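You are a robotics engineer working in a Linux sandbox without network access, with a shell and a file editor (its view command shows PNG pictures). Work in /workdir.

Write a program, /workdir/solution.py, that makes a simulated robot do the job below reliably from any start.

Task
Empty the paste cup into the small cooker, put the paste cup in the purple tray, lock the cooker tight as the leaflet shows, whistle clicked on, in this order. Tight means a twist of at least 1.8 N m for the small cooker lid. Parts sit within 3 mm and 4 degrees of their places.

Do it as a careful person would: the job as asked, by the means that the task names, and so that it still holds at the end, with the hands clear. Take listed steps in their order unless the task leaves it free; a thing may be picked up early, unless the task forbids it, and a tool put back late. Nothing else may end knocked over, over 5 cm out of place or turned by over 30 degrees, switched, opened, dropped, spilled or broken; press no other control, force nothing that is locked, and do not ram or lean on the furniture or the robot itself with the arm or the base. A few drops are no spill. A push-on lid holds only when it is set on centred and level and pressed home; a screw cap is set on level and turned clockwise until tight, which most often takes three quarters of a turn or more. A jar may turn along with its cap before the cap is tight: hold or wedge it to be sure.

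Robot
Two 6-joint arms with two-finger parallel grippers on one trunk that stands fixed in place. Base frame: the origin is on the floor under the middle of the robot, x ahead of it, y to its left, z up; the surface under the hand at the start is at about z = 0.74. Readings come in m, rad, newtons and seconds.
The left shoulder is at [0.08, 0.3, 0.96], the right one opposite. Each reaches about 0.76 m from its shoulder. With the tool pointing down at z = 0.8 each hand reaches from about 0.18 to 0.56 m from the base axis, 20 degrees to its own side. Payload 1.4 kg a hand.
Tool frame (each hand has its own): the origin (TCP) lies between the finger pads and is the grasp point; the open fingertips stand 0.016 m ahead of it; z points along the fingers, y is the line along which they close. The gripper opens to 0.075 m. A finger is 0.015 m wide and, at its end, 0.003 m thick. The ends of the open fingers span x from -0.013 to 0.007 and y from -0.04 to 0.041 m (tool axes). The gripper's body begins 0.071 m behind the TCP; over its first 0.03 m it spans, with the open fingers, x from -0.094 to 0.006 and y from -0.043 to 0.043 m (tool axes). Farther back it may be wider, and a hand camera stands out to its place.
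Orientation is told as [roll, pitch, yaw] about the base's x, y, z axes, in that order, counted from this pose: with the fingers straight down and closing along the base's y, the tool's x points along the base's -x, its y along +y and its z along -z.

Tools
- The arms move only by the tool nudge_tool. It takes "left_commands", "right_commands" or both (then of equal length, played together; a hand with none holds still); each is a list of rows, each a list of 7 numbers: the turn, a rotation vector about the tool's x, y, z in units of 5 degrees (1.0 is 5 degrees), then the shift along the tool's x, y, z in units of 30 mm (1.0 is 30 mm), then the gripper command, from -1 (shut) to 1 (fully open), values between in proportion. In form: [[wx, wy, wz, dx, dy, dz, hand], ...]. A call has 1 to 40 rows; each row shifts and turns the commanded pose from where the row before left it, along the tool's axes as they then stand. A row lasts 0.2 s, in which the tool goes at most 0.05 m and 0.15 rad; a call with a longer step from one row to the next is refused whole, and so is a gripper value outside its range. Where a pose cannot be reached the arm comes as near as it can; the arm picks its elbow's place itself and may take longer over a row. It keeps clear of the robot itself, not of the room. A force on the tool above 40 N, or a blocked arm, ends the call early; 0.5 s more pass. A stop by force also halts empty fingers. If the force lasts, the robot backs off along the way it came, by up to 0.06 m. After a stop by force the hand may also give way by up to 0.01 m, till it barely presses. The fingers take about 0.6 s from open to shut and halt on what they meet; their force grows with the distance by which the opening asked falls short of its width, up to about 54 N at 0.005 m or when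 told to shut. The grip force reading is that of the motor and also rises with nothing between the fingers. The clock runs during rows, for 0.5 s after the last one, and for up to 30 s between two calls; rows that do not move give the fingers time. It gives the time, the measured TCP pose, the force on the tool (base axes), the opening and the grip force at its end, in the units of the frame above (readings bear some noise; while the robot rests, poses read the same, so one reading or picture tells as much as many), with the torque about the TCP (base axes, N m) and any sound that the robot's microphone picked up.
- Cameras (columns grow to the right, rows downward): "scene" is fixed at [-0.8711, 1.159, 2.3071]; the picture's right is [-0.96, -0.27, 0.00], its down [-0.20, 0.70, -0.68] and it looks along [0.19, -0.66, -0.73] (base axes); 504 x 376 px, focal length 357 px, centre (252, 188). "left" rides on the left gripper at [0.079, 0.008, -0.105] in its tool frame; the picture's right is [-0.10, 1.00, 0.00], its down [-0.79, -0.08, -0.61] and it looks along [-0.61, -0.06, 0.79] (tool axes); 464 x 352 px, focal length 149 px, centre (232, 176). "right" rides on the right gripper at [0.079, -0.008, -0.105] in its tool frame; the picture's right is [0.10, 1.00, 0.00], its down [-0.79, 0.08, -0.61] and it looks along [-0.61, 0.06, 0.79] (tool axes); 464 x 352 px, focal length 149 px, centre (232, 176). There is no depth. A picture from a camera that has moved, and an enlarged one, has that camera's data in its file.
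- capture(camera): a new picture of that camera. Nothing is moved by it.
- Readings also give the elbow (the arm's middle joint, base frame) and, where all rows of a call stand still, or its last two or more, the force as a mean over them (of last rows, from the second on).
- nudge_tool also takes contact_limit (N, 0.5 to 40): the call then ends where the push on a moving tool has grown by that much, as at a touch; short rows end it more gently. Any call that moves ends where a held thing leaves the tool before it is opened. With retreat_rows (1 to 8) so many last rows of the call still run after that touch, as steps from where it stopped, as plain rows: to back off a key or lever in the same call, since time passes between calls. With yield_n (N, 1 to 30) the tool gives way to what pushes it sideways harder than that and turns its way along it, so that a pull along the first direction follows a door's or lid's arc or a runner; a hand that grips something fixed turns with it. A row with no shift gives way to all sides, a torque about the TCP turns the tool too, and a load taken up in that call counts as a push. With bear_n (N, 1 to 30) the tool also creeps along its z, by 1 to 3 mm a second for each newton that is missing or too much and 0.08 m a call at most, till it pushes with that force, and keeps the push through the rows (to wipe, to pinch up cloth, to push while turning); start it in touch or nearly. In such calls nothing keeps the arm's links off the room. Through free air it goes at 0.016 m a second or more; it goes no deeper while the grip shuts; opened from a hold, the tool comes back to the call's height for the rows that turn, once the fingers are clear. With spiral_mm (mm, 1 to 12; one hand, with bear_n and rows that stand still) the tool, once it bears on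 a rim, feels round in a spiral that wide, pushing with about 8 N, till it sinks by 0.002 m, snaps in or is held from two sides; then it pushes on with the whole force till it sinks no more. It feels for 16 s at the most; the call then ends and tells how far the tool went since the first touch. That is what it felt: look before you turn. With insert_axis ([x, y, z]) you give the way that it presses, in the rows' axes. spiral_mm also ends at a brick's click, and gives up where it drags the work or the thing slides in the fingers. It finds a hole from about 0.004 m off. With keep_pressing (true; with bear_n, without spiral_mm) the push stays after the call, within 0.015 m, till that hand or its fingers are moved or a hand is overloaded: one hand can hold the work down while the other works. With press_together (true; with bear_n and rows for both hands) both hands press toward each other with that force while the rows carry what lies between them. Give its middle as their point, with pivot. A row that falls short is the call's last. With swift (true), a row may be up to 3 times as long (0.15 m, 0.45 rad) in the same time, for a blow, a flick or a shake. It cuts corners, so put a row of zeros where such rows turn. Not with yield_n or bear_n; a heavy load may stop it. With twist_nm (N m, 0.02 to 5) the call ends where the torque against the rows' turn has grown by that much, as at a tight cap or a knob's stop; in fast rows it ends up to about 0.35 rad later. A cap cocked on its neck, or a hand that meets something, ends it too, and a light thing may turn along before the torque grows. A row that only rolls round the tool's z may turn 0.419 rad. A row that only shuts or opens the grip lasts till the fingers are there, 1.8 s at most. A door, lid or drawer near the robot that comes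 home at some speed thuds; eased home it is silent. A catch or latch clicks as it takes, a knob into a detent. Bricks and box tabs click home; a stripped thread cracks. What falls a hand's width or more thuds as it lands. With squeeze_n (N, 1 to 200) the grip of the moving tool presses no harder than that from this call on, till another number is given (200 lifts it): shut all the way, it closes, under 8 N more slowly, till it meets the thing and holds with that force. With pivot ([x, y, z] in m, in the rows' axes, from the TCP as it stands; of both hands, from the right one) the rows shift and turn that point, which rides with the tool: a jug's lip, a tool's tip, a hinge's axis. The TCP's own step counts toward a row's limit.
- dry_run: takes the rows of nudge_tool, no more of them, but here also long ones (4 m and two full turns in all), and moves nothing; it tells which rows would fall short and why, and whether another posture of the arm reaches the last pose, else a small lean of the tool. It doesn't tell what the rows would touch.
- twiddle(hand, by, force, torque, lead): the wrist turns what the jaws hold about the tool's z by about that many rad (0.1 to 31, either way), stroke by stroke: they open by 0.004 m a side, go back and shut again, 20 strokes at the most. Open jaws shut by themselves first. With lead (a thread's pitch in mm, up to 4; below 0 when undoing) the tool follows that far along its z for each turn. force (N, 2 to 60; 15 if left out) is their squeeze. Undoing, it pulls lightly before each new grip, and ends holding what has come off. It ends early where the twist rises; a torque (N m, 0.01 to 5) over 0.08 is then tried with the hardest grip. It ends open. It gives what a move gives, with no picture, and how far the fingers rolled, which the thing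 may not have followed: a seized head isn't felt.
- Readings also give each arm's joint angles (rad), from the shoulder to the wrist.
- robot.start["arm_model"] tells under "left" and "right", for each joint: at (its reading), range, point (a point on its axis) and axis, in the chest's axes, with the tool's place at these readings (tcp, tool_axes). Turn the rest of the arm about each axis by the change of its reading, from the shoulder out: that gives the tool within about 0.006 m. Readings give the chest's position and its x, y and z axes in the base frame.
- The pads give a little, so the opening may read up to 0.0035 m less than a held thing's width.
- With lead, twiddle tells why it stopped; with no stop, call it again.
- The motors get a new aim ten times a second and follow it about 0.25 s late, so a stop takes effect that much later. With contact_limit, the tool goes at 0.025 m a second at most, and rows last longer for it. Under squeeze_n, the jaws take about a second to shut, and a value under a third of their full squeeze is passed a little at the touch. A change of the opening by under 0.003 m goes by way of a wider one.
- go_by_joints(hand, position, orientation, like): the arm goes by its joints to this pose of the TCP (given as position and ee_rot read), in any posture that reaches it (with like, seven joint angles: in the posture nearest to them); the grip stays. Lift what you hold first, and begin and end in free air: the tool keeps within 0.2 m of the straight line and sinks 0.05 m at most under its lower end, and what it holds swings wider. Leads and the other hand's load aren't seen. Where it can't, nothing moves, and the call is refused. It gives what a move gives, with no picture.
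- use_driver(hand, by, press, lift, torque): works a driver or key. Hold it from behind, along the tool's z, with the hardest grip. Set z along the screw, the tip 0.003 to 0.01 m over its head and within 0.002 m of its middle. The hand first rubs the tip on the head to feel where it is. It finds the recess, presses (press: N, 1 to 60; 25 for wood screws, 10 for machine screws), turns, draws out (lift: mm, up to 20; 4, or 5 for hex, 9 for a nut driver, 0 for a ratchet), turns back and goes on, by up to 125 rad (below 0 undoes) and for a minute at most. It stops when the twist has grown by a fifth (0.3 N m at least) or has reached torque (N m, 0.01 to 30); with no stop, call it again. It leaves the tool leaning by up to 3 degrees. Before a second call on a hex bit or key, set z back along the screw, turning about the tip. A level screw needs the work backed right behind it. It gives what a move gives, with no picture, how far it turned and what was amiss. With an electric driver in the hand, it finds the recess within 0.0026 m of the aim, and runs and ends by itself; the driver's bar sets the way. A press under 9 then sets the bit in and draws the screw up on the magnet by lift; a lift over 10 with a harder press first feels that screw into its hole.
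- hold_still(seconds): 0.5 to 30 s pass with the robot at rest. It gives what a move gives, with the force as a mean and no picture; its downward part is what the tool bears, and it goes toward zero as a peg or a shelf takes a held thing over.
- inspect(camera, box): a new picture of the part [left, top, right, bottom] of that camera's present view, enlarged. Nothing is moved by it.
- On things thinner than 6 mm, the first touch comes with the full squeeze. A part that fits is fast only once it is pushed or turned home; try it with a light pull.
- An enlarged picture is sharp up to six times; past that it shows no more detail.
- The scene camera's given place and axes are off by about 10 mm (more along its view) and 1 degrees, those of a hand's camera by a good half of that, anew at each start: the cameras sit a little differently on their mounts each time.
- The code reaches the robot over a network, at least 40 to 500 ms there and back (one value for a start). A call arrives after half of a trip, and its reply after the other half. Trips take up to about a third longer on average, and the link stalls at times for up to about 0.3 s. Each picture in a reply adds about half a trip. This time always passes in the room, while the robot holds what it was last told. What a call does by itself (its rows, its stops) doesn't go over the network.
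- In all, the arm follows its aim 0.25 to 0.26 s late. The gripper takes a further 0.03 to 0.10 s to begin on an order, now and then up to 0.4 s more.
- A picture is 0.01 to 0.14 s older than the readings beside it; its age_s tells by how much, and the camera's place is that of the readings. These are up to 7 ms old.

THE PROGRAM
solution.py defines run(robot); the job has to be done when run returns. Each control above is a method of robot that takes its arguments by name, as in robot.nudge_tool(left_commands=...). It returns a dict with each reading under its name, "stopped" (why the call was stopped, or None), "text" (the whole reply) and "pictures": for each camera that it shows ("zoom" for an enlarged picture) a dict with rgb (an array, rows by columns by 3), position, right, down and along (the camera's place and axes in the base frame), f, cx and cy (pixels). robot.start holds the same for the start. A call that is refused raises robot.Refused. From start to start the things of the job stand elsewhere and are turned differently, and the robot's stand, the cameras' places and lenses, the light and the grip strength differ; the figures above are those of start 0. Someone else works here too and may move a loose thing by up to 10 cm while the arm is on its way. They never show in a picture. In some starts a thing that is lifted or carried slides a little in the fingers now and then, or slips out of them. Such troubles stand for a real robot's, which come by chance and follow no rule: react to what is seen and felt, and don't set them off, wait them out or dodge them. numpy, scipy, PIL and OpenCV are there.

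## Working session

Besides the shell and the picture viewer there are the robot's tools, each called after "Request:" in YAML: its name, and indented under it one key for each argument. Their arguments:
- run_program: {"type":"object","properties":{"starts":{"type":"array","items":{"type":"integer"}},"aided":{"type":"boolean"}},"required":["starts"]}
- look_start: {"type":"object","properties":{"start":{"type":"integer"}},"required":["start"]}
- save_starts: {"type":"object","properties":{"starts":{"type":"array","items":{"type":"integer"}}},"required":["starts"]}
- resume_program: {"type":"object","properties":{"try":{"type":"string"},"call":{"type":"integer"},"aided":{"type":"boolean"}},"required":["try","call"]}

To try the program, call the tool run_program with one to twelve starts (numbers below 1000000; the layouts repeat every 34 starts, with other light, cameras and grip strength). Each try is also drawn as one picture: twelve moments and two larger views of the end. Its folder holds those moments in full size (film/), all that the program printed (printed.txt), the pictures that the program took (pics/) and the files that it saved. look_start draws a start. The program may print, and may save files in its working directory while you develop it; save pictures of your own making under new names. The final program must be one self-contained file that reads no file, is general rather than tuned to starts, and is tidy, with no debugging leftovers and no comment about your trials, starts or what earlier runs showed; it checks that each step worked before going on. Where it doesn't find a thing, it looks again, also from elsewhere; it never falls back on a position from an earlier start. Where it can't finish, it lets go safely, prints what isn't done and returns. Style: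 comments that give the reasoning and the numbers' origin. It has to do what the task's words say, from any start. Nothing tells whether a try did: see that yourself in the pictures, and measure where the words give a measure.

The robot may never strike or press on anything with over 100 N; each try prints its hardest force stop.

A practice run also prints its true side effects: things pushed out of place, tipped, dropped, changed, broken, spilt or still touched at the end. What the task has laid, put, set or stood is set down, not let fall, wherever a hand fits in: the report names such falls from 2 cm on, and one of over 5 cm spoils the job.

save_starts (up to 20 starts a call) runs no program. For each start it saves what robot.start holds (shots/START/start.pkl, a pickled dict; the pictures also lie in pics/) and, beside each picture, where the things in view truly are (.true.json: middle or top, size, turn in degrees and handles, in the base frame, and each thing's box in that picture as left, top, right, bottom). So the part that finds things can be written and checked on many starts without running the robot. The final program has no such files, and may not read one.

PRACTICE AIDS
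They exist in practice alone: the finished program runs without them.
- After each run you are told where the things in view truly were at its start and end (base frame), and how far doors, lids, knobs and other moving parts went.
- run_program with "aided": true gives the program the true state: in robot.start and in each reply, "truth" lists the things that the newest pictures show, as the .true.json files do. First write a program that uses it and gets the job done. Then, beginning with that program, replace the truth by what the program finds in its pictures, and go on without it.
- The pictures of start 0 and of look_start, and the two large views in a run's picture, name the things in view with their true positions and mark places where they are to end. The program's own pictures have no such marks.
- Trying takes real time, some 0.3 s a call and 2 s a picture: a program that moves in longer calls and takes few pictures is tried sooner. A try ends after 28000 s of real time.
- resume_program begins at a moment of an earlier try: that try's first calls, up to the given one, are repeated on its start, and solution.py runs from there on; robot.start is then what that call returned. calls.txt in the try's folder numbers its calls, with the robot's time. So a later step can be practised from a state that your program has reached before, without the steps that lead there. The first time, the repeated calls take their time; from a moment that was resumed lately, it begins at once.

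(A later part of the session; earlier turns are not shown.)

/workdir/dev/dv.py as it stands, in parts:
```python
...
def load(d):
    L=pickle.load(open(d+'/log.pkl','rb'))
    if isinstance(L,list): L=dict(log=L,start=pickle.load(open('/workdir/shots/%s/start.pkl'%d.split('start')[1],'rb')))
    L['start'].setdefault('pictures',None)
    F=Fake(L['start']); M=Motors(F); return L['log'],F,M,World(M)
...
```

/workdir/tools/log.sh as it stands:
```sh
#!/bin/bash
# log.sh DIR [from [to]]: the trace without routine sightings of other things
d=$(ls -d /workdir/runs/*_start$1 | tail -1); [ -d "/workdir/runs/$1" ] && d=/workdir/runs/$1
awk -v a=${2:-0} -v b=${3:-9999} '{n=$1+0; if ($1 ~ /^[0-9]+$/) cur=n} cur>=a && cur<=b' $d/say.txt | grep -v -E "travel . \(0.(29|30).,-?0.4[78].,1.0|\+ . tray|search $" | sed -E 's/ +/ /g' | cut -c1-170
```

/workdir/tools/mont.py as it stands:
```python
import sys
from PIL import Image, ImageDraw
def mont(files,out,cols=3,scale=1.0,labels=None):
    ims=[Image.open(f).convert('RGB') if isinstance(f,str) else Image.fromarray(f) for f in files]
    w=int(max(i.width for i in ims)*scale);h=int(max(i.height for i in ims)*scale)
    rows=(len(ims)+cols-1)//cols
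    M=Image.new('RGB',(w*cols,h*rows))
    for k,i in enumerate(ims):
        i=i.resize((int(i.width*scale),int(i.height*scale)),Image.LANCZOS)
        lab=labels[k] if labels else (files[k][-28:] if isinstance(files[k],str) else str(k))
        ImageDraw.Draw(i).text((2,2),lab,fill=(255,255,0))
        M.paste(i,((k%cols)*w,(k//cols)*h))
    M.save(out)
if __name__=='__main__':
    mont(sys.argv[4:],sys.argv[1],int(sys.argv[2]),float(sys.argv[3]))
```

View /workdir/tmp/m.png

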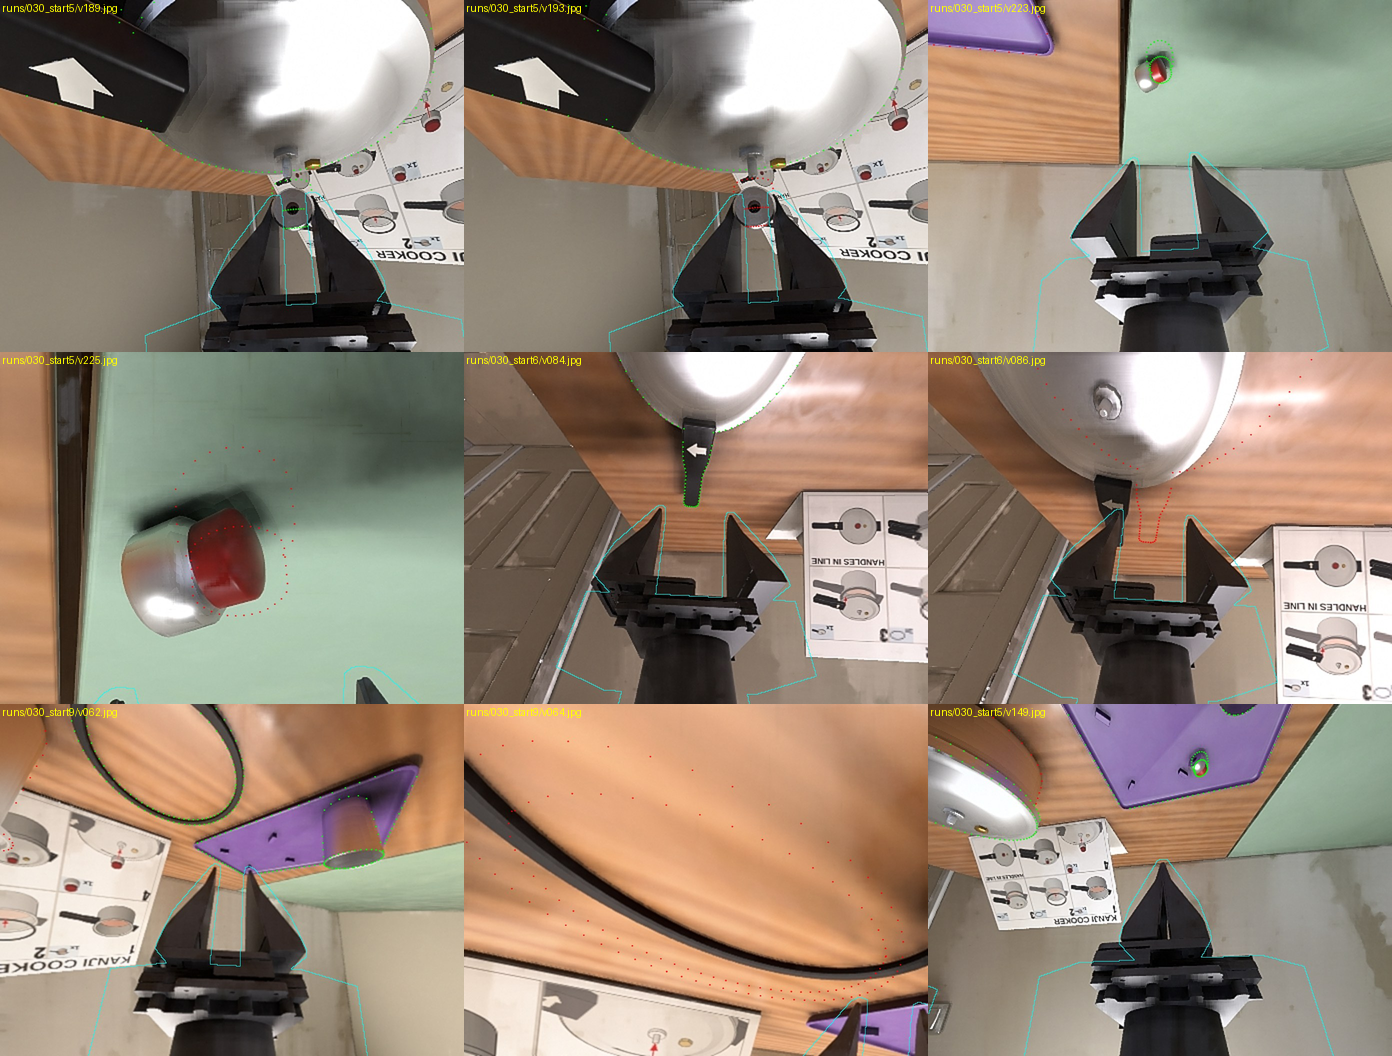

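```bash
cd /workdir; python3 - <<'E'
import pickle
L=pickle.load(open('/workdir/runs/030_start5/log.pkl','rb'))
last=None
for e in L['log']:
    if e['n']>120 and 'red-topped whistle' in e['fresh']:
        t=e['truth']['red-topped whistle']; s=str({k:t[k] for k in t if k in('centre','tilt','yaw','foot_top_z')})
        if s!=last: print(e['n'],e['h'],s)
        last=s
print(t)
E
tools/log.sh 030_start5 128 180 2>/dev/null | grep -E "whistle|jaws|sink" | cut -c1-140; python3 tools/mont.py tmp/m.png 3 0.5 runs/030_start5/v151.jpg runs/030_start5/v153.jpg runs/030_start5/v160.jpg runs/030_start5/v171.jpg runs/030_start5/v173.jpg runs/030_start5/v175.jpg; ls runs/030_start5/v1[5-7]*
```

```text
122 left {'centre': [0.582, 0.284, 0.759], 'yaw': 7.0, 'tilt': 0, 'foot_top_z': [0.744, 0.775]}
126 left {'centre': [0.581, 0.283, 0.814], 'yaw': 7.0, 'tilt': 0, 'foot_top_z': [0.799, 0.83]}
131 right {'centre': [0.571, 0.224, 0.757], 'yaw': 128.0, 'tilt': 90, 'foot_top_z': [0.739, 0.775]}
160 left {'centre': [0.56, 0.224, 0.809], 'yaw': 140.0, 'tilt': 91, 'foot_top_z': [0.791, 0.828]}
163 right {'centre': [0.599, 0.127, 0.799], 'yaw': 71.0, 'tilt': 92, 'foot_top_z': [0.781, 0.818]}
164 left {'centre': [0.599, 0.127, 0.799], 'yaw': 71.0, 'tilt': 91, 'foot_top_z': [0.781, 0.818]}
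172 left {'centre': [0.605, 0.128, 0.757], 'yaw': 68.0, 'tilt': 90, 'foot_top_z': [0.739, 0.775]}
181 left {'centre': [0.606, 0.13, 0.815], 'yaw': 70.0, 'tilt': 90, 'foot_top_z': [0.797, 0.832]}
184 right {'centre': [0.513, -0.137, 0.948], 'yaw': 41.0, 'tilt': 89, 'foot_top_z': [0.93, 0.966]}
188 right {'centre': [0.52, -0.136, 0.912], 'yaw': 39.0, 'tilt': 88, 'foot_top_z': [0.893, 0.931]}
189 left {'centre': [0.52, -0.136, 0.912], 'yaw': 39.0, 'tilt': 88, 'foot_top_z': [0.893, 0.93]}
192 right {'centre': [0.519, -0.139, 0.91], 'yaw': 37.0, 'tilt': 87, 'foot_top_z': [0.892, 0.929]}
193 left {'centre': [0.519, -0.139, 0.911], 'yaw': 37.0, 'tilt': 87, 'foot_top_z': [0.892, 0.929]}
199 right {'centre': [0.619, 0.45, 0.753], 'yaw': 45.0, 'tilt': 90, 'foot_top_z': [0.735, 0.771]}
{'name': 'red-topped whistle', 'centre': [0.619, 0.45, 0.753], 'size': [0.028, 0.028, 0.031], 'yaw': 45.0, 'tilt': 90, 'foot_top_z': [0.735, 0.771]}
149 312.2 + l whistle s0.9 at(0.5704,0.2238,0.7440) l0.0 err(-0.6,-0.2,5.0) 0.71/0.40 !0
149 312.2 click_whistle
149 312.2 pick left whistle 
151 316.1 + l whistle s0.9 at(0.5708,0.2231,0.7439) l0.0 err(-0.2,-0.9,4.9) 0.49/0.41 !6
153 319.1 + l whistle s0.9 at(0.5705,0.2231,0.7439) l0.0 err(-0.5,-0.9,4.9) 0.47/0.21 !0
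158 325.8 jaws l 0 -> 25.7
159 328.4 set_down whistle 
159 328.4 carry whistle 
160 328.4 MISS l whistle s0.5 at(0.5615,0.2262,0.7964) l1.9 err(1.5,2.2,5.4) 0.24/0.13 !2
163 339.0 lower whistle goal: right
164 339.0 MISS l whistle s0.5 at(0.6026,0.1287,0.7880) l1.8 err(3.6,1.7,7.0) 0.24/0.14 !2
166 344.4 sink 20.8 z0.7455 F(-2.5,0.9,0.9) lead(-0.0,1.9,-0.0,0.1,-0.0,-0.0) heard: thud
167 346.0 release whistle
168 347.4 jaws l 55 -> 54.7
169 349.8 look_at whistle
172 358.7 + l whistle s0.9 at(0.6100,0.1290,0.7440) l0.1 err(5.0,1.0,5.0) 0.64/0.46 !0
172 358.7 pick left whistle 
174 364.2 + l whistle s0.9 at(0.6070,0.1291,0.7438) l0.3 err(2.0,1.1,4.8) 0.64/0.47 !1
176 367.4 + l whistle s0.9 at(0.6072,0.1288,0.7434) l0.3 err(2.2,0.8,4.4) 0.69/0.21 !12
179 372.1 jaws l 0 -> 25.5
180 374.8 carry whistle 
runs/030_start5/v151.jpg
runs/030_start5/v153.jpg
runs/030_start5/v160.jpg
runs/030_start5/v163.jpg
runs/030_start5/v164.jpg
runs/030_start5/v172.jpg
runs/030_start5/v174.jpg
runs/030_start5/v176.jpgTraceback (most recent call last):
  File "/workdir/tools/mont.py", line 15, in <module>
    mont(sys.argv[4:],sys.argv[1],int(sys.argv[2]),float(sys.argv[3]))
    ~~~~^^^^^^^^^^^^^^^^^^^^^^^^^^^^^^^^^^^^^^^^^^^^^^^^^^^^^^^^^^^^^^
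  File "/workdir/tools/mont.py", line 4, in mont
    ims=[Image.open(f).convert('RGB') if isinstance(f,str) else Image.fromarray(f) for f in files]
         ~~~~~~~~~~^^^
    fp = builtins.open(filename, "rb")
FileNotFoundError: [Errno 2] No such file or directory: 'runs/030_start5/v171.jpg'
```

```bash
cd /workdir; ls; wc -l src/*.py; ls runs | tail -20; cat tools/build.sh
```

```text
dev
old
pics
runs
shots
solution.py
src
start0
tmp
tools
    19 src/00_head.py
    84 src/10_geometry.py
   250 src/20_arm.py
   286 src/30_things.py
   415 src/40_vision.py
   328 src/50_plan.py
   299 src/60_hands.py
   249 src/70_job.py
  1930 total
028_start0
028_start3
028_start5
028_start6
029_start0
029_start1
029_start14
029_start22
029_start3
029_start5
029_start6
029_start9
030_start0
030_start1
030_start14
030_start22
030_start3
030_start5
030_start6
030_start9
#!/bin/bash
# build.sh [harness]: joins src/ into lib.py; solution.py is that, plus a dev harness if one is named
cd /workdir; python3 - "$@" <<'P'
import glob,sys
t="\n\n\n".join(open(f).read().strip("\n") for f in sorted(glob.glob("src/*.py")))+"\n"
open("dev/lib.py","w").write(t)
if sys.argv[1:]==["final"]: t="".join(l for l in t.splitlines(True) if "#DEV" not in l)
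if len(sys.argv)>1:
    open("solution.py","w").write(t+("" if sys.argv[1]=="final" else "".join("\n\n"+open(f).read() for f in sys.argv[1:])))
P
```

```bash
cd /workdir; cat src/00_head.py src/10_geometry.py src/20_arm.py
```

```text
"""Load and lock a small pressure cooker with two arms and their hand cameras."""
import itertools

import cv2
import numpy as np
from scipy.linalg import null_space
from scipy.spatial.distance import cdist
from scipy.spatial.transform import Rotation

TABLE = 0.74  # height of the table top, from the robot's description
DEG = np.pi / 180


class Trouble(Exception):
    """A step did not go as planned. The work goes on with a fresh look, from the step `redo` if one is named."""

    def __init__(self, what, redo=None):
        super().__init__(what)
        self.redo = redo
# ------------------------------------------------------------------ geometry
# Poses are 4 x 4 matrices; all helpers also take stacks of them.

def turn(axis, angle):
    """A rotation about the x (0), y (1) or z (2) axis."""
    angle = np.asarray(angle, float)
    pose = np.tile(np.eye(4), angle.shape + (1, 1))
    i, j = (axis + 1) % 3, (axis + 2) % 3
    pose[..., i, i] = pose[..., j, j] = np.cos(angle)
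    pose[..., j, i] = np.sin(angle)
    pose[..., i, j] = -np.sin(angle)
    return pose


def vectors(*parts):
    return np.stack(np.broadcast_arrays(*parts), -1).astype(float)


def shift(x=0.0, y=0.0, z=0.0):
    offset = vectors(x, y, z)
    pose = np.tile(np.eye(4), offset.shape[:-1] + (1, 1))
    pose[..., :3, 3] = offset
    return pose


def upright(x, y, z, yaw=0.0):
    return shift(x, y, z) @ turn(2, yaw)


def small_move(step):
    """The pose for a rotation vector and a shift, given as six numbers."""
    step = np.asarray(step, float)
    pose = shift(*np.moveaxis(step[..., 3:], -1, 0))
    pose[..., :3, :3] = Rotation.from_rotvec(step[..., :3]).as_matrix()
    return pose


def invert(pose):
    return np.linalg.inv(pose)


def difference(a, b):
    """Rotation vector and shift that lead from a to b, in a's axes."""
    step = invert(a) @ b
    return np.concatenate([Rotation.from_matrix(step[..., :3, :3]).as_rotvec(), step[..., :3, 3]], -1)


def place(pose, points):
    """Points given in the pose's frame, in its parent's frame."""
    return points @ np.swapaxes(pose[..., :3, :3], -1, -2) + pose[..., None, :3, 3]


def origin(pose):
    return pose[..., :3, 3]


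def heading(pose):
    return np.arctan2(pose[..., 1, 0], pose[..., 0, 0])


def lean(pose):
    return np.arccos(np.clip(pose[..., 2, 2], -1, 1))


def length(vector):
    return np.linalg.norm(vector, axis=-1)


def unit(vector):
    return vector / (length(vector)[..., None] + 1e-12)


def screws(axes, points):
    """Columns (spin, velocity at the base origin) for unit turns about lines."""
    return np.hstack([axes, np.cross(points, axes)]).T


UP = np.array([0.0, 0.0, 1.0])
DOWN = turn(1, np.pi)  # the tool's axes with the fingers straight down


def hand(x, y, z, yaw, tilt):
    """A tool pose whose fingers point `tilt` off straight down, toward `yaw`."""
    return upright(x, y, z, yaw) @ turn(1, -np.asarray(tilt)) @ DOWN
# ---------------------------------------------------------------------- arms

JOINTS = [0, 1, 3, 4, 5, 6]  # of the seven reported joints, the third is fixed
OPEN = 0.075
# How far a joint rests behind its command after a move (friction over stiffness, and play), and its stiffness
# in N m per rad. Both come from the joints' step responses; the lag is refined while the arm works.
LAG = np.array([0.6, 1.15, 0.9, 0.9, 0.75, 0.6]) * DEG
STIFFNESS = np.array([80.0, 80.0, 80.0, 10.0, 10.0, 10.0])
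PLAY = np.array([0.19, 0.07, 0.04, 0.04, 0.15, 0.0]) * DEG  # by this a link trails its motor, as the cameras measure
SCATTER = 0.7 * DEG  # sticking and slipping never changes the lag by more than this
SHOULDER = np.eye(6)[1]  # a positive turn of it lowers the hand


class Arm:
    """Kinematics and command state of one arm.

    Joint angles are base, shoulder, elbow, wrist pitch, wrist yaw and roll. They are always the true
    ones: the motors' readings less their play, plus `offset`. The cameras calibrate that offset, the pose
    of the arm's `foot`, and the `mount` of its camera.
    """

    def __init__(self, start, name):
        self.name = name
        self.side = 1 if name == "left" else -1
        model, chest = start["arm_model"][name], np.array(start["chest position"])
        point, axis = np.array(model["point"])[JOINTS] + chest, np.array(model["axis"])[JOINTS]
        tool = shift(*(chest + model["tcp"]))
        tool[:3, :3] = Rotation.from_matrix(np.transpose(model["tool_axes"])).as_matrix()
        wrist = point[5] + axis[5] * ((point[4] - point[5]) @ axis[5])  # where the last two axes cross
        self.base = np.r_[point[0, :2], point[1, 2]]
        self.foot = shift(*self.base)
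        self.links = length(np.diff([self.base, *point[1:4], wrist], axis=0))
        self.wrist_to_tool = (origin(tool) - wrist) @ tool[:3, :3]
        self.offset, self.play = np.zeros(6), np.zeros(6)
        # The model's readings and ranges, carried over to the angles used here.
        self.q = self.solve(tool)
        self.sign = np.sign((self.screws()[:3].T * axis).sum(1))
        self.zero = self.q - self.sign * np.array(model["at"])[JOINTS]
        self.limits = np.sort(self.zero + self.sign * np.array(model["range"])[JOINTS].T, axis=0)
        self.limits[0, 2] = 15 * DEG  # a straighter elbow has no reach left to correct with
        self.reading = self.sensed(start)
        self.read(start)
        self.command = self.q.copy()
        self.opening = OPEN
        self.lag, self.bias = LAG.copy(), np.zeros(6)  # the bias is the lead that the arm's own weight takes
        self.force, self.point = np.zeros(3), np.zeros(3)  # what the tool is to exert, and where on it (tool axes)
        self.travel = np.zeros(6)  # of each joint, since the last picture
        # The camera's nominal mount, from the robot's description.
        along = np.array([-0.610, -0.060 * self.side, 0.790])
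        right = np.array([-0.060 * self.side, 0.610, 0.0])
        self.mount = shift(0.0792, 0.0079 * self.side, -0.1048)
        self.mount[:3, :3] = np.transpose([v / length(v) for v in (right, np.cross(along, right), along)])

    def sensed(self, reply):
        """The motors' angles, from the reported tool pose, which has finer digits than the joint readings."""
        pose = shift(*reply[self.name + "_position"] - self.base)
        pose[:3, :3] = Rotation.from_euler("xyz", reply[self.name + "_ee_rot"]).as_matrix()
        return self.solve(self.foot @ pose @ DOWN)

    def read(self, reply):
        before, self.reading = self.reading, self.sensed(reply)
        self.play = np.clip(self.play + self.reading - before, -PLAY, PLAY)
        self.q = self.reading - self.play + self.offset
        self.width = reply[self.name + "_width"]
        self.wrench = np.r_[reply[self.name + "_wrist_torque"],
                            reply.get(self.name + "_mean force", reply[self.name + "_contact_force"])]

    def chain(self, q):
        """The tool pose, and the places of base, shoulder, elbow, wrist pitch joint and wrist centre."""
        base, shoulder, elbow, pitch, yaw, roll = np.moveaxis(q, -1, 0)
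        slope = vectors(0, shoulder, shoulder + elbow, shoulder + elbow + pitch + np.pi / 2)
        out, drop = (np.cumsum(np.insert(self.links * f(slope), 0, 0, axis=-1), -1) for f in (np.cos, np.sin))
        points = vectors(out * np.cos(base)[..., None], out * np.sin(base)[..., None], -drop)
        tool = turn(2, base) @ turn(1, shoulder + elbow + pitch) @ turn(0, yaw) @ DOWN @ turn(2, roll)
        tool[..., :3, 3] = points[..., 4, :] + tool[..., :3, :3] @ self.wrist_to_tool
        return self.foot @ tool, place(self.foot, points)

    def tool(self, q=None):
        return self.chain(self.q if q is None else q)[0]

    def camera(self):
        return self.tool() @ self.mount

    def solve(self, tool):
        """Joint angles for tool poses, elbow up. A pose out of reach gives a straight elbow."""
        tool = invert(self.foot) @ tool
        x, y, z = np.moveaxis(origin(tool) - tool[..., :3, :3] @ self.wrist_to_tool, -1, 0)
        base = np.arctan2(y, x)
        seen = turn(2, -base) @ tool
        slope, yaw = np.arctan2(-seen[..., 0, 2], -seen[..., 2, 2]), np.arcsin(np.clip(seen[..., 1, 2], -1, 1))
        roll = heading(DOWN @ turn(0, -yaw) @ turn(1, -slope) @ seen)
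        first, upper, fore, last = self.links
        out, drop = np.hypot(x, y) - first + last * np.sin(slope), -z - last * np.cos(slope)
        elbow = np.arccos(np.clip((out**2 + drop**2 - upper**2 - fore**2) / (2 * upper * fore), -1, 1))
        shoulder = np.arctan2(drop, out) - np.arctan2(fore * np.sin(elbow), upper + fore * np.cos(elbow))
        return vectors(base, shoulder, elbow, slope - shoulder - elbow, yaw, roll)

    def slack(self, q):
        """The angle by which a posture stays inside the joint ranges; negative if it does not."""
        q = q - self.offset
        return np.minimum(q - self.limits[0], self.limits[1] - q).min(-1)

    def screws(self, q=None):
        q = self.q if q is None else q
        tool, points = self.chain(q)
        link = self.foot @ turn(2, q[0]) @ turn(1, q[1:4].sum())
        axes = np.array([self.foot[:3, 2], link[:3, 1], link[:3, 1], link[:3, 1], link[:3, 0], tool[:3, 2]])
        return screws(axes, points[[0, 1, 2, 3, 4, 4]])

    def jacobian(self, q, point):
        """The velocity of a point on the tool (tool axes) for each joint."""
        twist, at = self.screws(q), place(self.tool(q), np.array([point]))[0]
        return twist[3:] + np.cross(twist[:3].T, at).T

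    def deflection(self, q, force, point):
        """How far the command must lead the joints for a point on the tool to exert a force."""
        return force @ self.jacobian(q, point) / STIFFNESS

    def sag(self, q):
        return self.deflection(q, self.force, self.point)

    def lead(self):
        """How far the command leads each joint, beyond what its weight and the tool's force take."""
        return self.command - (self.q - self.offset) - self.sag(self.q) - self.bias

    def aim(self, q, lead=0.0):
        """The command for a posture. With no lead, friction holds the joints equally well both ways."""
        return np.clip(q - self.offset + self.sag(q) + self.bias + lead, *self.limits)

    def commands(self, path):
        """Commands that make the soft, sticky joints follow a path, and how each joint is driven at its end.

        A joint only moves once its command leads it by the friction lag, so the lead swings over to that
        lag as soon as the path asks for about 0.15 degrees in a new direction.
        """
        last, lead, commands, driven = self.q, self.lead(), [], np.zeros(6)
        for q in path:
            change, last = q - last, q
            lead = lead + 14 * change
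            driven = np.where(abs(change) < 1e-9, driven, np.sign(lead) * (abs(lead) >= self.lag))
            lead = np.clip(lead, -self.lag, self.lag)
            commands.append(self.aim(q, lead))
        return np.array(commands), driven

    def learn(self, driven):
        """After a move through free air, each driven joint shows its lag. What is no mere scatter counts in full."""
        surprise = (self.lead() - driven * self.lag) * abs(driven)
        scatter = np.clip(surprise, -SCATTER, SCATTER)
        self.bias = self.bias + surprise - 0.7 * scatter
        self.lag = np.clip(self.lag + 0.1 * scatter * driven, 0.6 * LAG, 1.6 * LAG)


def paced(arm, path, pace):
    """Resample a joint path into rows that start and end gently; pace 1 is about 0.2 m a second."""
    tools = arm.tool(path)
    steps = difference(tools[:-1], tools[1:])
    cost = np.max([length(steps[:, :3]) / 0.13, length(steps[:, 3:]) / 0.04,
                   abs(np.diff(path, axis=0)).max(1) / 0.16], axis=0) + 1e-9
    way = np.r_[0, np.cumsum(cost)]
    count = int(way[-1] / pace) + 3
    speed = np.minimum(np.minimum(np.arange(count) + 1, count - np.arange(count)), 3)
    marks = np.cumsum(speed) / speed.sum() * way[-1]
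    return np.transpose([np.interp(marks, way, joint) for joint in path.T])


class Motors:
    """Sends joint commands to the robot as rows and keeps the arms' readings up to date."""

    def __init__(self, robot):
        self.robot = robot
        self.arms = [Arm(robot.start, name) for name in ("left", "right")]
        self.heard = ""

    def take(self, reply):
        for arm in self.arms:
            before = arm.q
            arm.read(reply)
            arm.travel += abs(arm.q - before)
        self.heard += " ".join(line for line in reply["text"].splitlines() if "heard" in line)

    def send(self, commands, rest=1):
        """Play {arm: joint commands} together, then rest for some rows."""
        count = max(map(len, commands.values())) + rest
        poses = {}
        for arm, goals in commands.items():
            goals = np.vstack([arm.command, *goals])
            poses[arm] = arm.tool(goals[np.minimum(np.arange(count + 1), len(goals) - 1)])
            arm.command = goals[-1]
        steps = {arm: difference(pose[:-1], pose[1:]) for arm, pose in poses.items()}
        # A row may turn 0.15 rad and go 0.05 m; longer ones are cut into equal parts.
        parts = np.max([np.maximum(length(s[:, :3]) / 0.145, length(s[:, 3:]) / 0.048) for s in steps.values()], 0)
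        rows = {arm: [] for arm in steps}
        for arm, (index, n) in itertools.product(steps, enumerate(parts.astype(int) + 1)):
            spin, way = steps[arm][index, :3] / n, steps[arm][index, 3:] / n
            for part in range(n):
                along = Rotation.from_rotvec(-spin * part).apply(way)
                rows[arm].append(np.r_[spin / (5 * DEG), along / 0.03, 2 * arm.opening / OPEN - 1].tolist())
        for first in range(0, len(rows[arm]), 40):
            reply = self.robot.nudge_tool(**{a.name + "_commands": r[first:first + 40] for a, r in rows.items()})
            self.take(reply)
            if reply["stopped"]:
                self.give_up(commands, "the arm was stopped: " + reply["stopped"])
        # An arm that keeps clear of the robot falls short without a stop.
        if any(abs(arm.lead()).max() > 12 * DEG for arm in commands):
            self.give_up(commands, "the arm fell short")

    def give_up(self, arms, why):
        """After a stop the robot takes its command back to where the arm stands."""
        for arm in arms:
            arm.command = arm.reading.copy()
        raise Trouble(why)

    def follow(self, paths, pace=1.0, touch=False):
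        """Move along {arm: joint path}. With `touch` the arm may end in contact, which teaches nothing."""
        plans = {arm: arm.commands(paced(arm, np.vstack([arm.q, path]), pace)) for arm, path in paths.items()}
        self.send({arm: plan[0] for arm, plan in plans.items()})
        if not touch:
            for arm, (_, driven) in plans.items():
                arm.learn(driven)

    def adjust(self, arm, change):
        """Move joints by tiny angles: each must first take up its friction lag in that direction."""
        way, lead = np.sign(change), arm.lead()
        lead = np.where(way == 0, lead, way * np.maximum(0.9 * arm.lag, way * lead))
        self.send({arm: [arm.aim(arm.q + change, lead)]})
        arm.learn(way)

    def sink(self, arm, point, depth):
        """Lower a point of the tool at 2 cm a second with the shoulder alone.

        Whatever friction does, the point then stays on one known arc. Each millimetre that it is
        stopped short presses with about 0.4 N.
        """
        angles = np.linspace(0, -depth / arm.jacobian(arm.q, point)[2, 1], int(abs(depth) / 0.004) + 2)
        self.send({arm: [arm.aim(arm.q + angle * SHOULDER, arm.lag * SHOULDER) for angle in angles]})

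    def exert(self, arm, force, point):
        """Change the force that a point of the tool exerts, in a few even steps."""
        before = arm.sag(arm.q)
        arm.force, arm.point = force, point
        goal = np.clip(arm.command + arm.sag(arm.q) - before, *arm.limits)
        self.send({arm: np.linspace(arm.command, goal, 5)[1:]})

    def jaws(self, arm, opening):
        """Set the opening while the arm rests without pushing."""
        arm.opening = opening
        try:
            self.send({arm: [arm.aim(arm.q)]}, rest=3)
        except Trouble:  # the jolt of letting go of something fixed can halt the fingers
            self.send({arm: [arm.aim(arm.q)]}, rest=3)
```

```bash
cd /workdir; cat src/30_things.py
```

```text
# -------------------------------------------------------------------- things
# Each thing has its frame at the middle of its foot, with x along its handle. Sizes are the parts' own,
# measured on them.

GREY, PURPLE, YELLOW, STEEL, RED, DARK, WHITE, GLOSS, ANY = range(9)  # colour features; ANY expects nothing


def ring(radius, z, count):
    angle = (np.arange(count) + 0.5) * 2 * np.pi / count
    return vectors(radius * np.cos(angle), radius * np.sin(angle), z)


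class Drum:
    """An upright cylinder, or a ring if it has a hole."""

    def __init__(self, radius, low, high, hole=-1.0):
        self.radius, self.low, self.high, self.hole = radius, low, high, hole

    def sideways(self, x, y):
        out = np.hypot(x, y)
        return np.maximum(out - self.radius, self.hole - out)

    def distance(self, points):
        side = self.sideways(points[..., 0], points[..., 1])
        level = np.maximum(points[..., 2] - self.high, self.low - points[..., 2])
        return np.hypot(np.maximum(side, 0), np.maximum(level, 0)) + np.minimum(np.maximum(side, level), 0)

    def skin(self):
        count = int(self.radius / 0.003) + 6
        return np.vstack([ring(self.radius, z, count) for z in (self.low, self.high)])


class Block(Drum):
    """A box, given by its spans along x and y."""

    def __init__(self, xs, ys, low, high):
        self.xs, self.ys, self.low, self.high = xs, ys, low, high

    def sideways(self, x, y):
        x, y = np.maximum(self.xs[0] - x, x - self.xs[1]), np.maximum(self.ys[0] - y, y - self.ys[1])
        return np.hypot(np.maximum(x, 0), np.maximum(y, 0)) + np.minimum(np.maximum(x, y), 0)

    def skin(self):
        return np.array(list(itertools.product(np.linspace(*self.xs, 6), self.ys, (self.low, self.high))))


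# An outline is a function of the eye's place in the thing's frame. It gives one row for each edge point:
# the point, the outward normal, the tangent, the feature found inside, and how far inside to test it.

def edge_rows(points, normals, tangents, feature, inset):
    points, normals, tangents = np.broadcast_arrays(points, normals, tangents)
    return np.hstack([points, normals, tangents, np.tile([feature, inset], (len(points), 1))])


def wall(points, normals, high, feature, inset):
    """An upright wall's outline is its foot where it faces the eye, and its top where it faces away."""
    def outline(eye):
        facing = ((eye - points) * normals).sum(1) > 0
        seen = np.c_[points[:, :2], np.where(facing == (eye[2] > points[:, 2]), points[:, 2], high)]
        return edge_rows(seen, normals, np.cross([0, 0, 1], normals), feature, inset)
    return outline


def arc(radius, z, feature, inset, count=40):
    """The foot of a round wall, on the side that faces the eye."""
    def outline(eye):
        angle = np.arctan2(eye[1], eye[0]) + np.linspace(-0.9, 0.9, count) * np.arccos(min(radius / length(eye[:2]), 1))
        normals = vectors(np.cos(angle), np.sin(angle), 0)
        rows = edge_rows(radius * normals + [0, 0, z], normals, np.cross([0, 0, 1], normals), feature, inset)
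        return rows if length(eye[:2]) > 0.4 * abs(eye[2] - z) + radius else rows[:0]  # hidden from above
    return outline


def circle(radius, low, high, feature, inset, count=60, hole=False):
    return wall(ring(radius, low, count), ring(-1.0 if hole else 1.0, 0, count), high, feature, inset)


def border(corners, feature, inset, spacing=0.008):
    """A wall through corners (x, y, low, high) that run anticlockwise, and its mirror image about x."""
    corners, points, normals = np.array(corners), [], []
    for a, b in zip(corners, corners[1:]):
        count = int(length((b - a)[:2]) / spacing) + 1
        points += [a + (b - a) * (i + 0.5) / count for i in range(count)]
        normals += [np.array([b[1] - a[1], a[0] - b[0], 0]) / length((b - a)[:2])] * count
    points, normals = np.vstack([points, np.multiply(points, [1, -1, 1, 1])]), np.array(normals)
    return wall(points[:, :3], np.vstack([normals, normals * [1, -1, 1]]), points[:, 3], feature, inset)


def flanks(xs, ys, low, high, feature=ANY):
    """The two upright lines at which a wall through some points turns away from the eye."""
    corners = vectors(xs, ys, 0)
    middle = corners.mean(0)

    def outline(eye):
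        rays, sight = (corners - eye)[:, :2], (middle - eye)[:2]
        angle = np.arctan2(rays @ [-sight[1], sight[0]], rays @ sight)
        points = corners[np.repeat([angle.argmin(), angle.argmax()], 5)]
        rows = edge_rows(points + vectors(0, 0, np.tile(np.linspace(low, high, 5), 2)), points - middle, [0, 0, 1], feature, 0.004)
        return rows if length(rays).min() > 0.6 * abs(eye[2] - high) else rows[:0]  # too short from above
    return outline


def silhouette(profile, feature, inset, count):
    """The outline of a convex turned shape from any side; its profile is given as corners (radius, z)."""
    corners = np.vstack([ring(radius, z, 48) for radius, z in profile])

    def outline(eye):
        rays, sight = corners - eye, corners.mean(0) - eye
        flat = rays @ null_space(sight[None]) / (rays @ sight)[:, None]
        hull = cv2.convexHull(flat.astype(np.float32), returnPoints=False)[:, 0]
        hull = np.r_[hull, hull[0]]
        way = np.r_[0, np.cumsum(length(np.diff(flat[hull], axis=0)))]
        at = np.interp((np.arange(count) + 0.5) / count * way[-1], way, np.arange(len(hull)))
        first, second = corners[hull[at.astype(int)]], corners[hull[at.astype(int) + 1]]
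        points = first + (at % 1)[:, None] * (second - first)
        return edge_rows(points, points - corners.mean(0), unit(second - first), feature, inset)
    return outline


class Thing:
    """A part with its shape for planning (`solids`), for finding (`spots`) and for measuring (`edges`).

    `spots` are (feature, points, weight) that do not depend on how it is turned. `pose` is relative to
    `parent`: an arm's tool, another thing, or None for the base frame.
    """

    def __init__(self, name, solids, spots, edges, turns=False, weight=0.0, centre=(0, 0, 0)):
        self.name, self.solids, self.spots, self.edges, self.turns = name, solids, spots, edges, turns
        self.weight, self.centre = weight, np.array([centre], float)
        self.pose, self.parent, self.hidden = None, None, False
        self.skin = np.vstack([solid.skin() for solid in solids]) if solids else None
        self.size = length(self.skin).max() if solids else 0.0

    def world(self):
        if self.parent is None:
            return self.pose
        return (self.parent.tool() if isinstance(self.parent, Arm) else self.parent.world()) @ self.pose

    def holder(self):
        return self.parent if isinstance(self.parent, Arm) else None

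    def outline(self, eye):
        """All edge rows, with their normals turned square to the line of sight."""
        rows = np.vstack([edge(eye) for edge in self.edges])
        square = unit(np.cross(rows[:, 6:9], rows[:, :3] - eye))
        rows[:, 3:6] = square * np.sign((square * rows[:, 3:6]).sum(1))[:, None]
        return rows

    def distance(self, points):
        return np.min([solid.distance(points) for solid in self.solids], axis=0)


TRAY_FLOOR = 0.004
TRAY_HALF = np.array([0.11, 0.155])
GASKET_REST = 0.014  # the gasket waits on four posts in the tray
GASKET_RADIUS = 0.0765  # of the middle of its section
POT_TOP = 0.108
GASKET_SEAT = 0.105  # the ledge inside the pot's rim
LID_SEAT = 0.098  # the skirt of a seated lid reaches 10 mm below the pot's rim
PIN_TOP, WHISTLE_SEAT = 0.0485, 0.0355  # above the lid's foot
HANDLE_END = 0.2138


def handle(low, high):
    """Solids and outlines of the long handle, which the pot and the lid have alike."""
    corners = np.array([(HANDLE_END, 0), (HANDLE_END, 0.0085), (0.2072, 0.0139), (0.14, 0.0124), (0.115, 0.0177), (0.09, 0.0184)])
    ends = flanks(*np.vstack([corners, corners * [1, -1]]).T, low + 0.003, high - 0.003, GLOSS)

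    def tip(eye):
        rows = ends(eye)
        return rows[rows[:, 0] > 0.2]
    return ([Block((0.071, 0.125), (-0.0185, 0.0185), low, high), Block((0.12, HANDLE_END), (-0.014, 0.014), low, high)],
            [border([(x, y, low, high) for x, y in corners], GLOSS, 0.005), tip])


def make_things():
    # Upright steel walls mirror the table, so only their upper faces look grey.
    blocks, edges = handle(0.0737, 0.0888)
    pot = Thing(
        "pot",
        [Drum(0.076, 0, 0.1), Drum(0.0845, 0.101, 0.108), Block((-0.104, -0.075), (-0.023, 0.023), 0.077, 0.086), *blocks],
        [(GREY, ring(0.079, 0.107, 24), 1), (GREY, ring(0.06, 0.107, 12), -0.4), (GREY, ring(0.098, 0.107, 16), -0.6)],
        [circle(0.0842, 0.1075, 0.108, GREY, 0.004), circle(0.0738, 0.1028, 0.1056, GREY, 0.004, 48, hole=True), *edges,
         flanks(*ring(0.0759, 0, 120).T[:2], 0.015, 0.07), arc(0.0752, 0.0078, ANY, 0.004, 12),
         border([(-0.088, 0.023, 0.0783, 0.085), (-0.104, 0.023, 0.0783, 0.085), (-0.104, 0, 0.0783, 0.085)], GREY, 0.005)],
        turns=True)
    blocks, edges = handle(0.017, 0.0316)
    lid = Thing(
        "lid",
        [Drum(0.089, 0, 0.016), Drum(0.05, 0.01, 0.025), Drum(0.004, 0.02, 0.05),
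         Block((0.1, 0.195), (-0.0107, 0.0107), 0, 0.017), *blocks],
        [(GREY, ring(0.035, 0.025, 8), 0.5), (GREY, ring(0.064, 0.02, 20), 0.5), (GREY, ring(0.105, 0.006, 24), -1)],
        [circle(0.0866, 0.0131, 0.0167, GREY, 0.005, 72), arc(0.0882, 0, ANY, 0.004, 24), *edges,
         border([(0.19, 0.0107, 0.001, 0.017), (0.11, 0.0107, 0.001, 0.017)], GLOSS, 0.005)],
        turns=True, weight=3.2, centre=(0.03, 0, 0.02))
    gasket = Thing(
        "gasket", [Drum(0.0805, 0, 0.006, hole=0.0725)],
        [(DARK, ring(GASKET_RADIUS, 0.003, 24), 1), (DARK, ring(0.063, 0.003, 12), -0.5),
         (DARK, ring(0.09, 0.003, 12), -0.5)],
        [circle(0.0805, 0.0005, 0.0041, DARK, 0.004), circle(0.0721, 0.0005, 0.0041, DARK, 0.004, hole=True)], weight=0.2)
    cup = Thing(
        "cup", [Drum(0.028, 0, 0.072)],
        [(YELLOW, ring(0.018, 0.072, 12), 1), (YELLOW, ring(0.038, 0.072, 12), -1)],
        [circle(0.0274, 0.0715, 0.0715, STEEL, 0.004, 36),
         silhouette([(0.0232, 0), (0.0247, 0.002), (0.0276, 0.0715)], STEEL, 0.004, 28)],
        weight=1.0, centre=(0, 0, 0.03))
    whistle = Thing(
        "whistle", [Drum(0.014, 0, 0.018), Drum(0.011, 0.018, 0.031)],
        [(RED, ring(0.006, 0.029, 6), 1), (RED, ring(0.024, 0.025, 10), -1)],
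        [silhouette([(0.0111, 0.0192), (0.0111, 0.029), (0.0092, 0.0306), (0.003, 0.031)], RED, 0.004, 36),
         silhouette([(0.012, 0), (0.014, 0.003), (0.014, 0.015), (0.0111, 0.0192)], ANY, 0.004, 24)],
        weight=0.6, centre=(0, 0, 0.012))
    sides = [[(0.1092, 0), (0.1092, 0.14)], [(0.095, 0.1542), (-0.095, 0.1542)], [(-0.1092, 0.14), (-0.1092, 0)]]
    tray = Thing(
        "tray",
        [Block((x - 0.004, x + 0.004), (-0.155, 0.155), 0, 0.014) for x in (-0.106, 0.106)]
        + [Block((-0.11, 0.11), (y - 0.004, y + 0.004), 0, 0.014) for y in (-0.151, 0.151)],
        [(PURPLE, ring(r, 0, int(110 * r) + 3), 2.5 * r * (1 - (r / 0.18)**2)) for r in np.arange(0.015, 0.21, 0.02)],
        [border([(x, y, 0.009, 0.009) for x, y in side], PURPLE, 0.006, 0.012) for side in sides], turns=True)
    # The leaflet faces the robot and leans back from its foot. It is only ever an obstacle.
    across = np.linspace(-0.2, 0.2, 15)
    leaflet = Thing(
        "leaflet", [Block((x, 0.2), (-0.26, 0.26), 0, top) for x, top in ((0, 0.09), (0.03, 0.18), (0.06, 0.27))],
        [(WHITE, vectors(0.42 * z, across, z), 0.3) for z in (0.01, 0.05, 0.09, 0.13)]
        + [(WHITE, vectors(-0.012, across, 0), -0.8), (WHITE, vectors(0.004, [-0.23, 0.23], 0.008), -0.3)], [])
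    return tray, pot, lid, cup, gasket, whistle, leaflet


# A finger's section at some heights along the tool's z: its thickness at the camera's side (x = 5.6 mm)
# and the x of its far edge, in mm.
FINGER_Z = np.array([-62, -41, -33, -25, -17, -9, -1, 7, 13.4, 15.5])
FINGER_THICKNESS = np.array([22, 20.3, 17, 13.6, 10.1, 7.1, 5.8, 4.3, 3.1, 1.5])
FINGER_FAR = np.array([-85, -55, -47.3, -40.8, -34.3, -28.1, -21.5, -13.4, -6.9, -4.4])


def finger_edges(width, side, z):
    """Points on a finger's outer near edge, inner near edge and far edge."""
    inner = width * 500 - 0.12
    return [vectors(x, side * y, z) / 1000 for x, y in (
        (5.6, inner + np.interp(z, FINGER_Z, FINGER_THICKNESS)), (5.6, inner),
        (np.interp(z, FINGER_Z, FINGER_FAR), inner + 0.041 * (15 - z)))]


def make_fingers(arm):
    """The fingers as a thing of known place, by which the camera's mount is calibrated."""
    def outline(_):
        rows = []
        for side in (-1, 1):
            near = finger_edges(arm.width, side, np.linspace(-38, 12.5, 30))[0]
            far = finger_edges(arm.width, side, np.linspace(-23, 12, 22))[2]
            tip = vectors(0.0051, side * (arm.width / 2 + np.array([0.0006, 0.0009, 0.0012])), 0.016)
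            for points, normal in ((near, [0, side, 0]), (far, [0, -side, 0]), (tip, [0, 0, 1])):
                rows.append(edge_rows(points, normal, np.gradient(points, axis=0) * 1000, DARK, 0.0015))
        return np.vstack(rows)
    fingers = Thing("fingers", [], [], [outline])
    fingers.pose, fingers.parent = np.eye(4), arm
    return fingers


def balls(points, radius):
    return np.concatenate([points, np.broadcast_to(radius, points.shape[:-1])[..., None]], -1)


def hand_parts(width):
    """The hand as convex groups of balls (x, y, z, radius) in tool axes; the fingers come first."""
    parts = []
    for side in (-1, 1):
        outer, inner, far = finger_edges(width, side, FINGER_Z)
        parts.append(balls(np.vstack([outer, inner, far, (outer + far)[:5] / 2]), 0.0005))
    body = itertools.product(np.linspace(-0.08, -0.008, 4), np.linspace(-0.04, 0.04, 4), [-0.085])
    return parts + [balls(np.array(list(body)), 0.017), balls(vectors(-0.044, 0, [-0.115, -0.14, -0.166]), 0.034),
                    np.array([[0.086, 0, -0.113, 0.02], [0.055, 0, -0.125, 0.01], [0.025, 0, -0.125, 0.01]])]


def link_parts(joints):
    """Upper arm, forearm and wrist link as rows of balls in the base frame."""
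    parts = []
    for first, count, radius in ((1, 5, 0.04), (2, 7, 0.035), (3, 2, 0.038)):
        a, b = joints[..., first:first + 1, :], joints[..., first + 1:first + 2, :]
        parts.append(balls(a + (b - a) * np.linspace(0, 1, count)[:, None], radius))
    return parts


def arm_parts(arm, q, width):
    tool, joints = arm.chain(q)
    return [balls(place(tool, part[:, :3]), part[:, 3]) for part in hand_parts(width)] + link_parts(joints)
```

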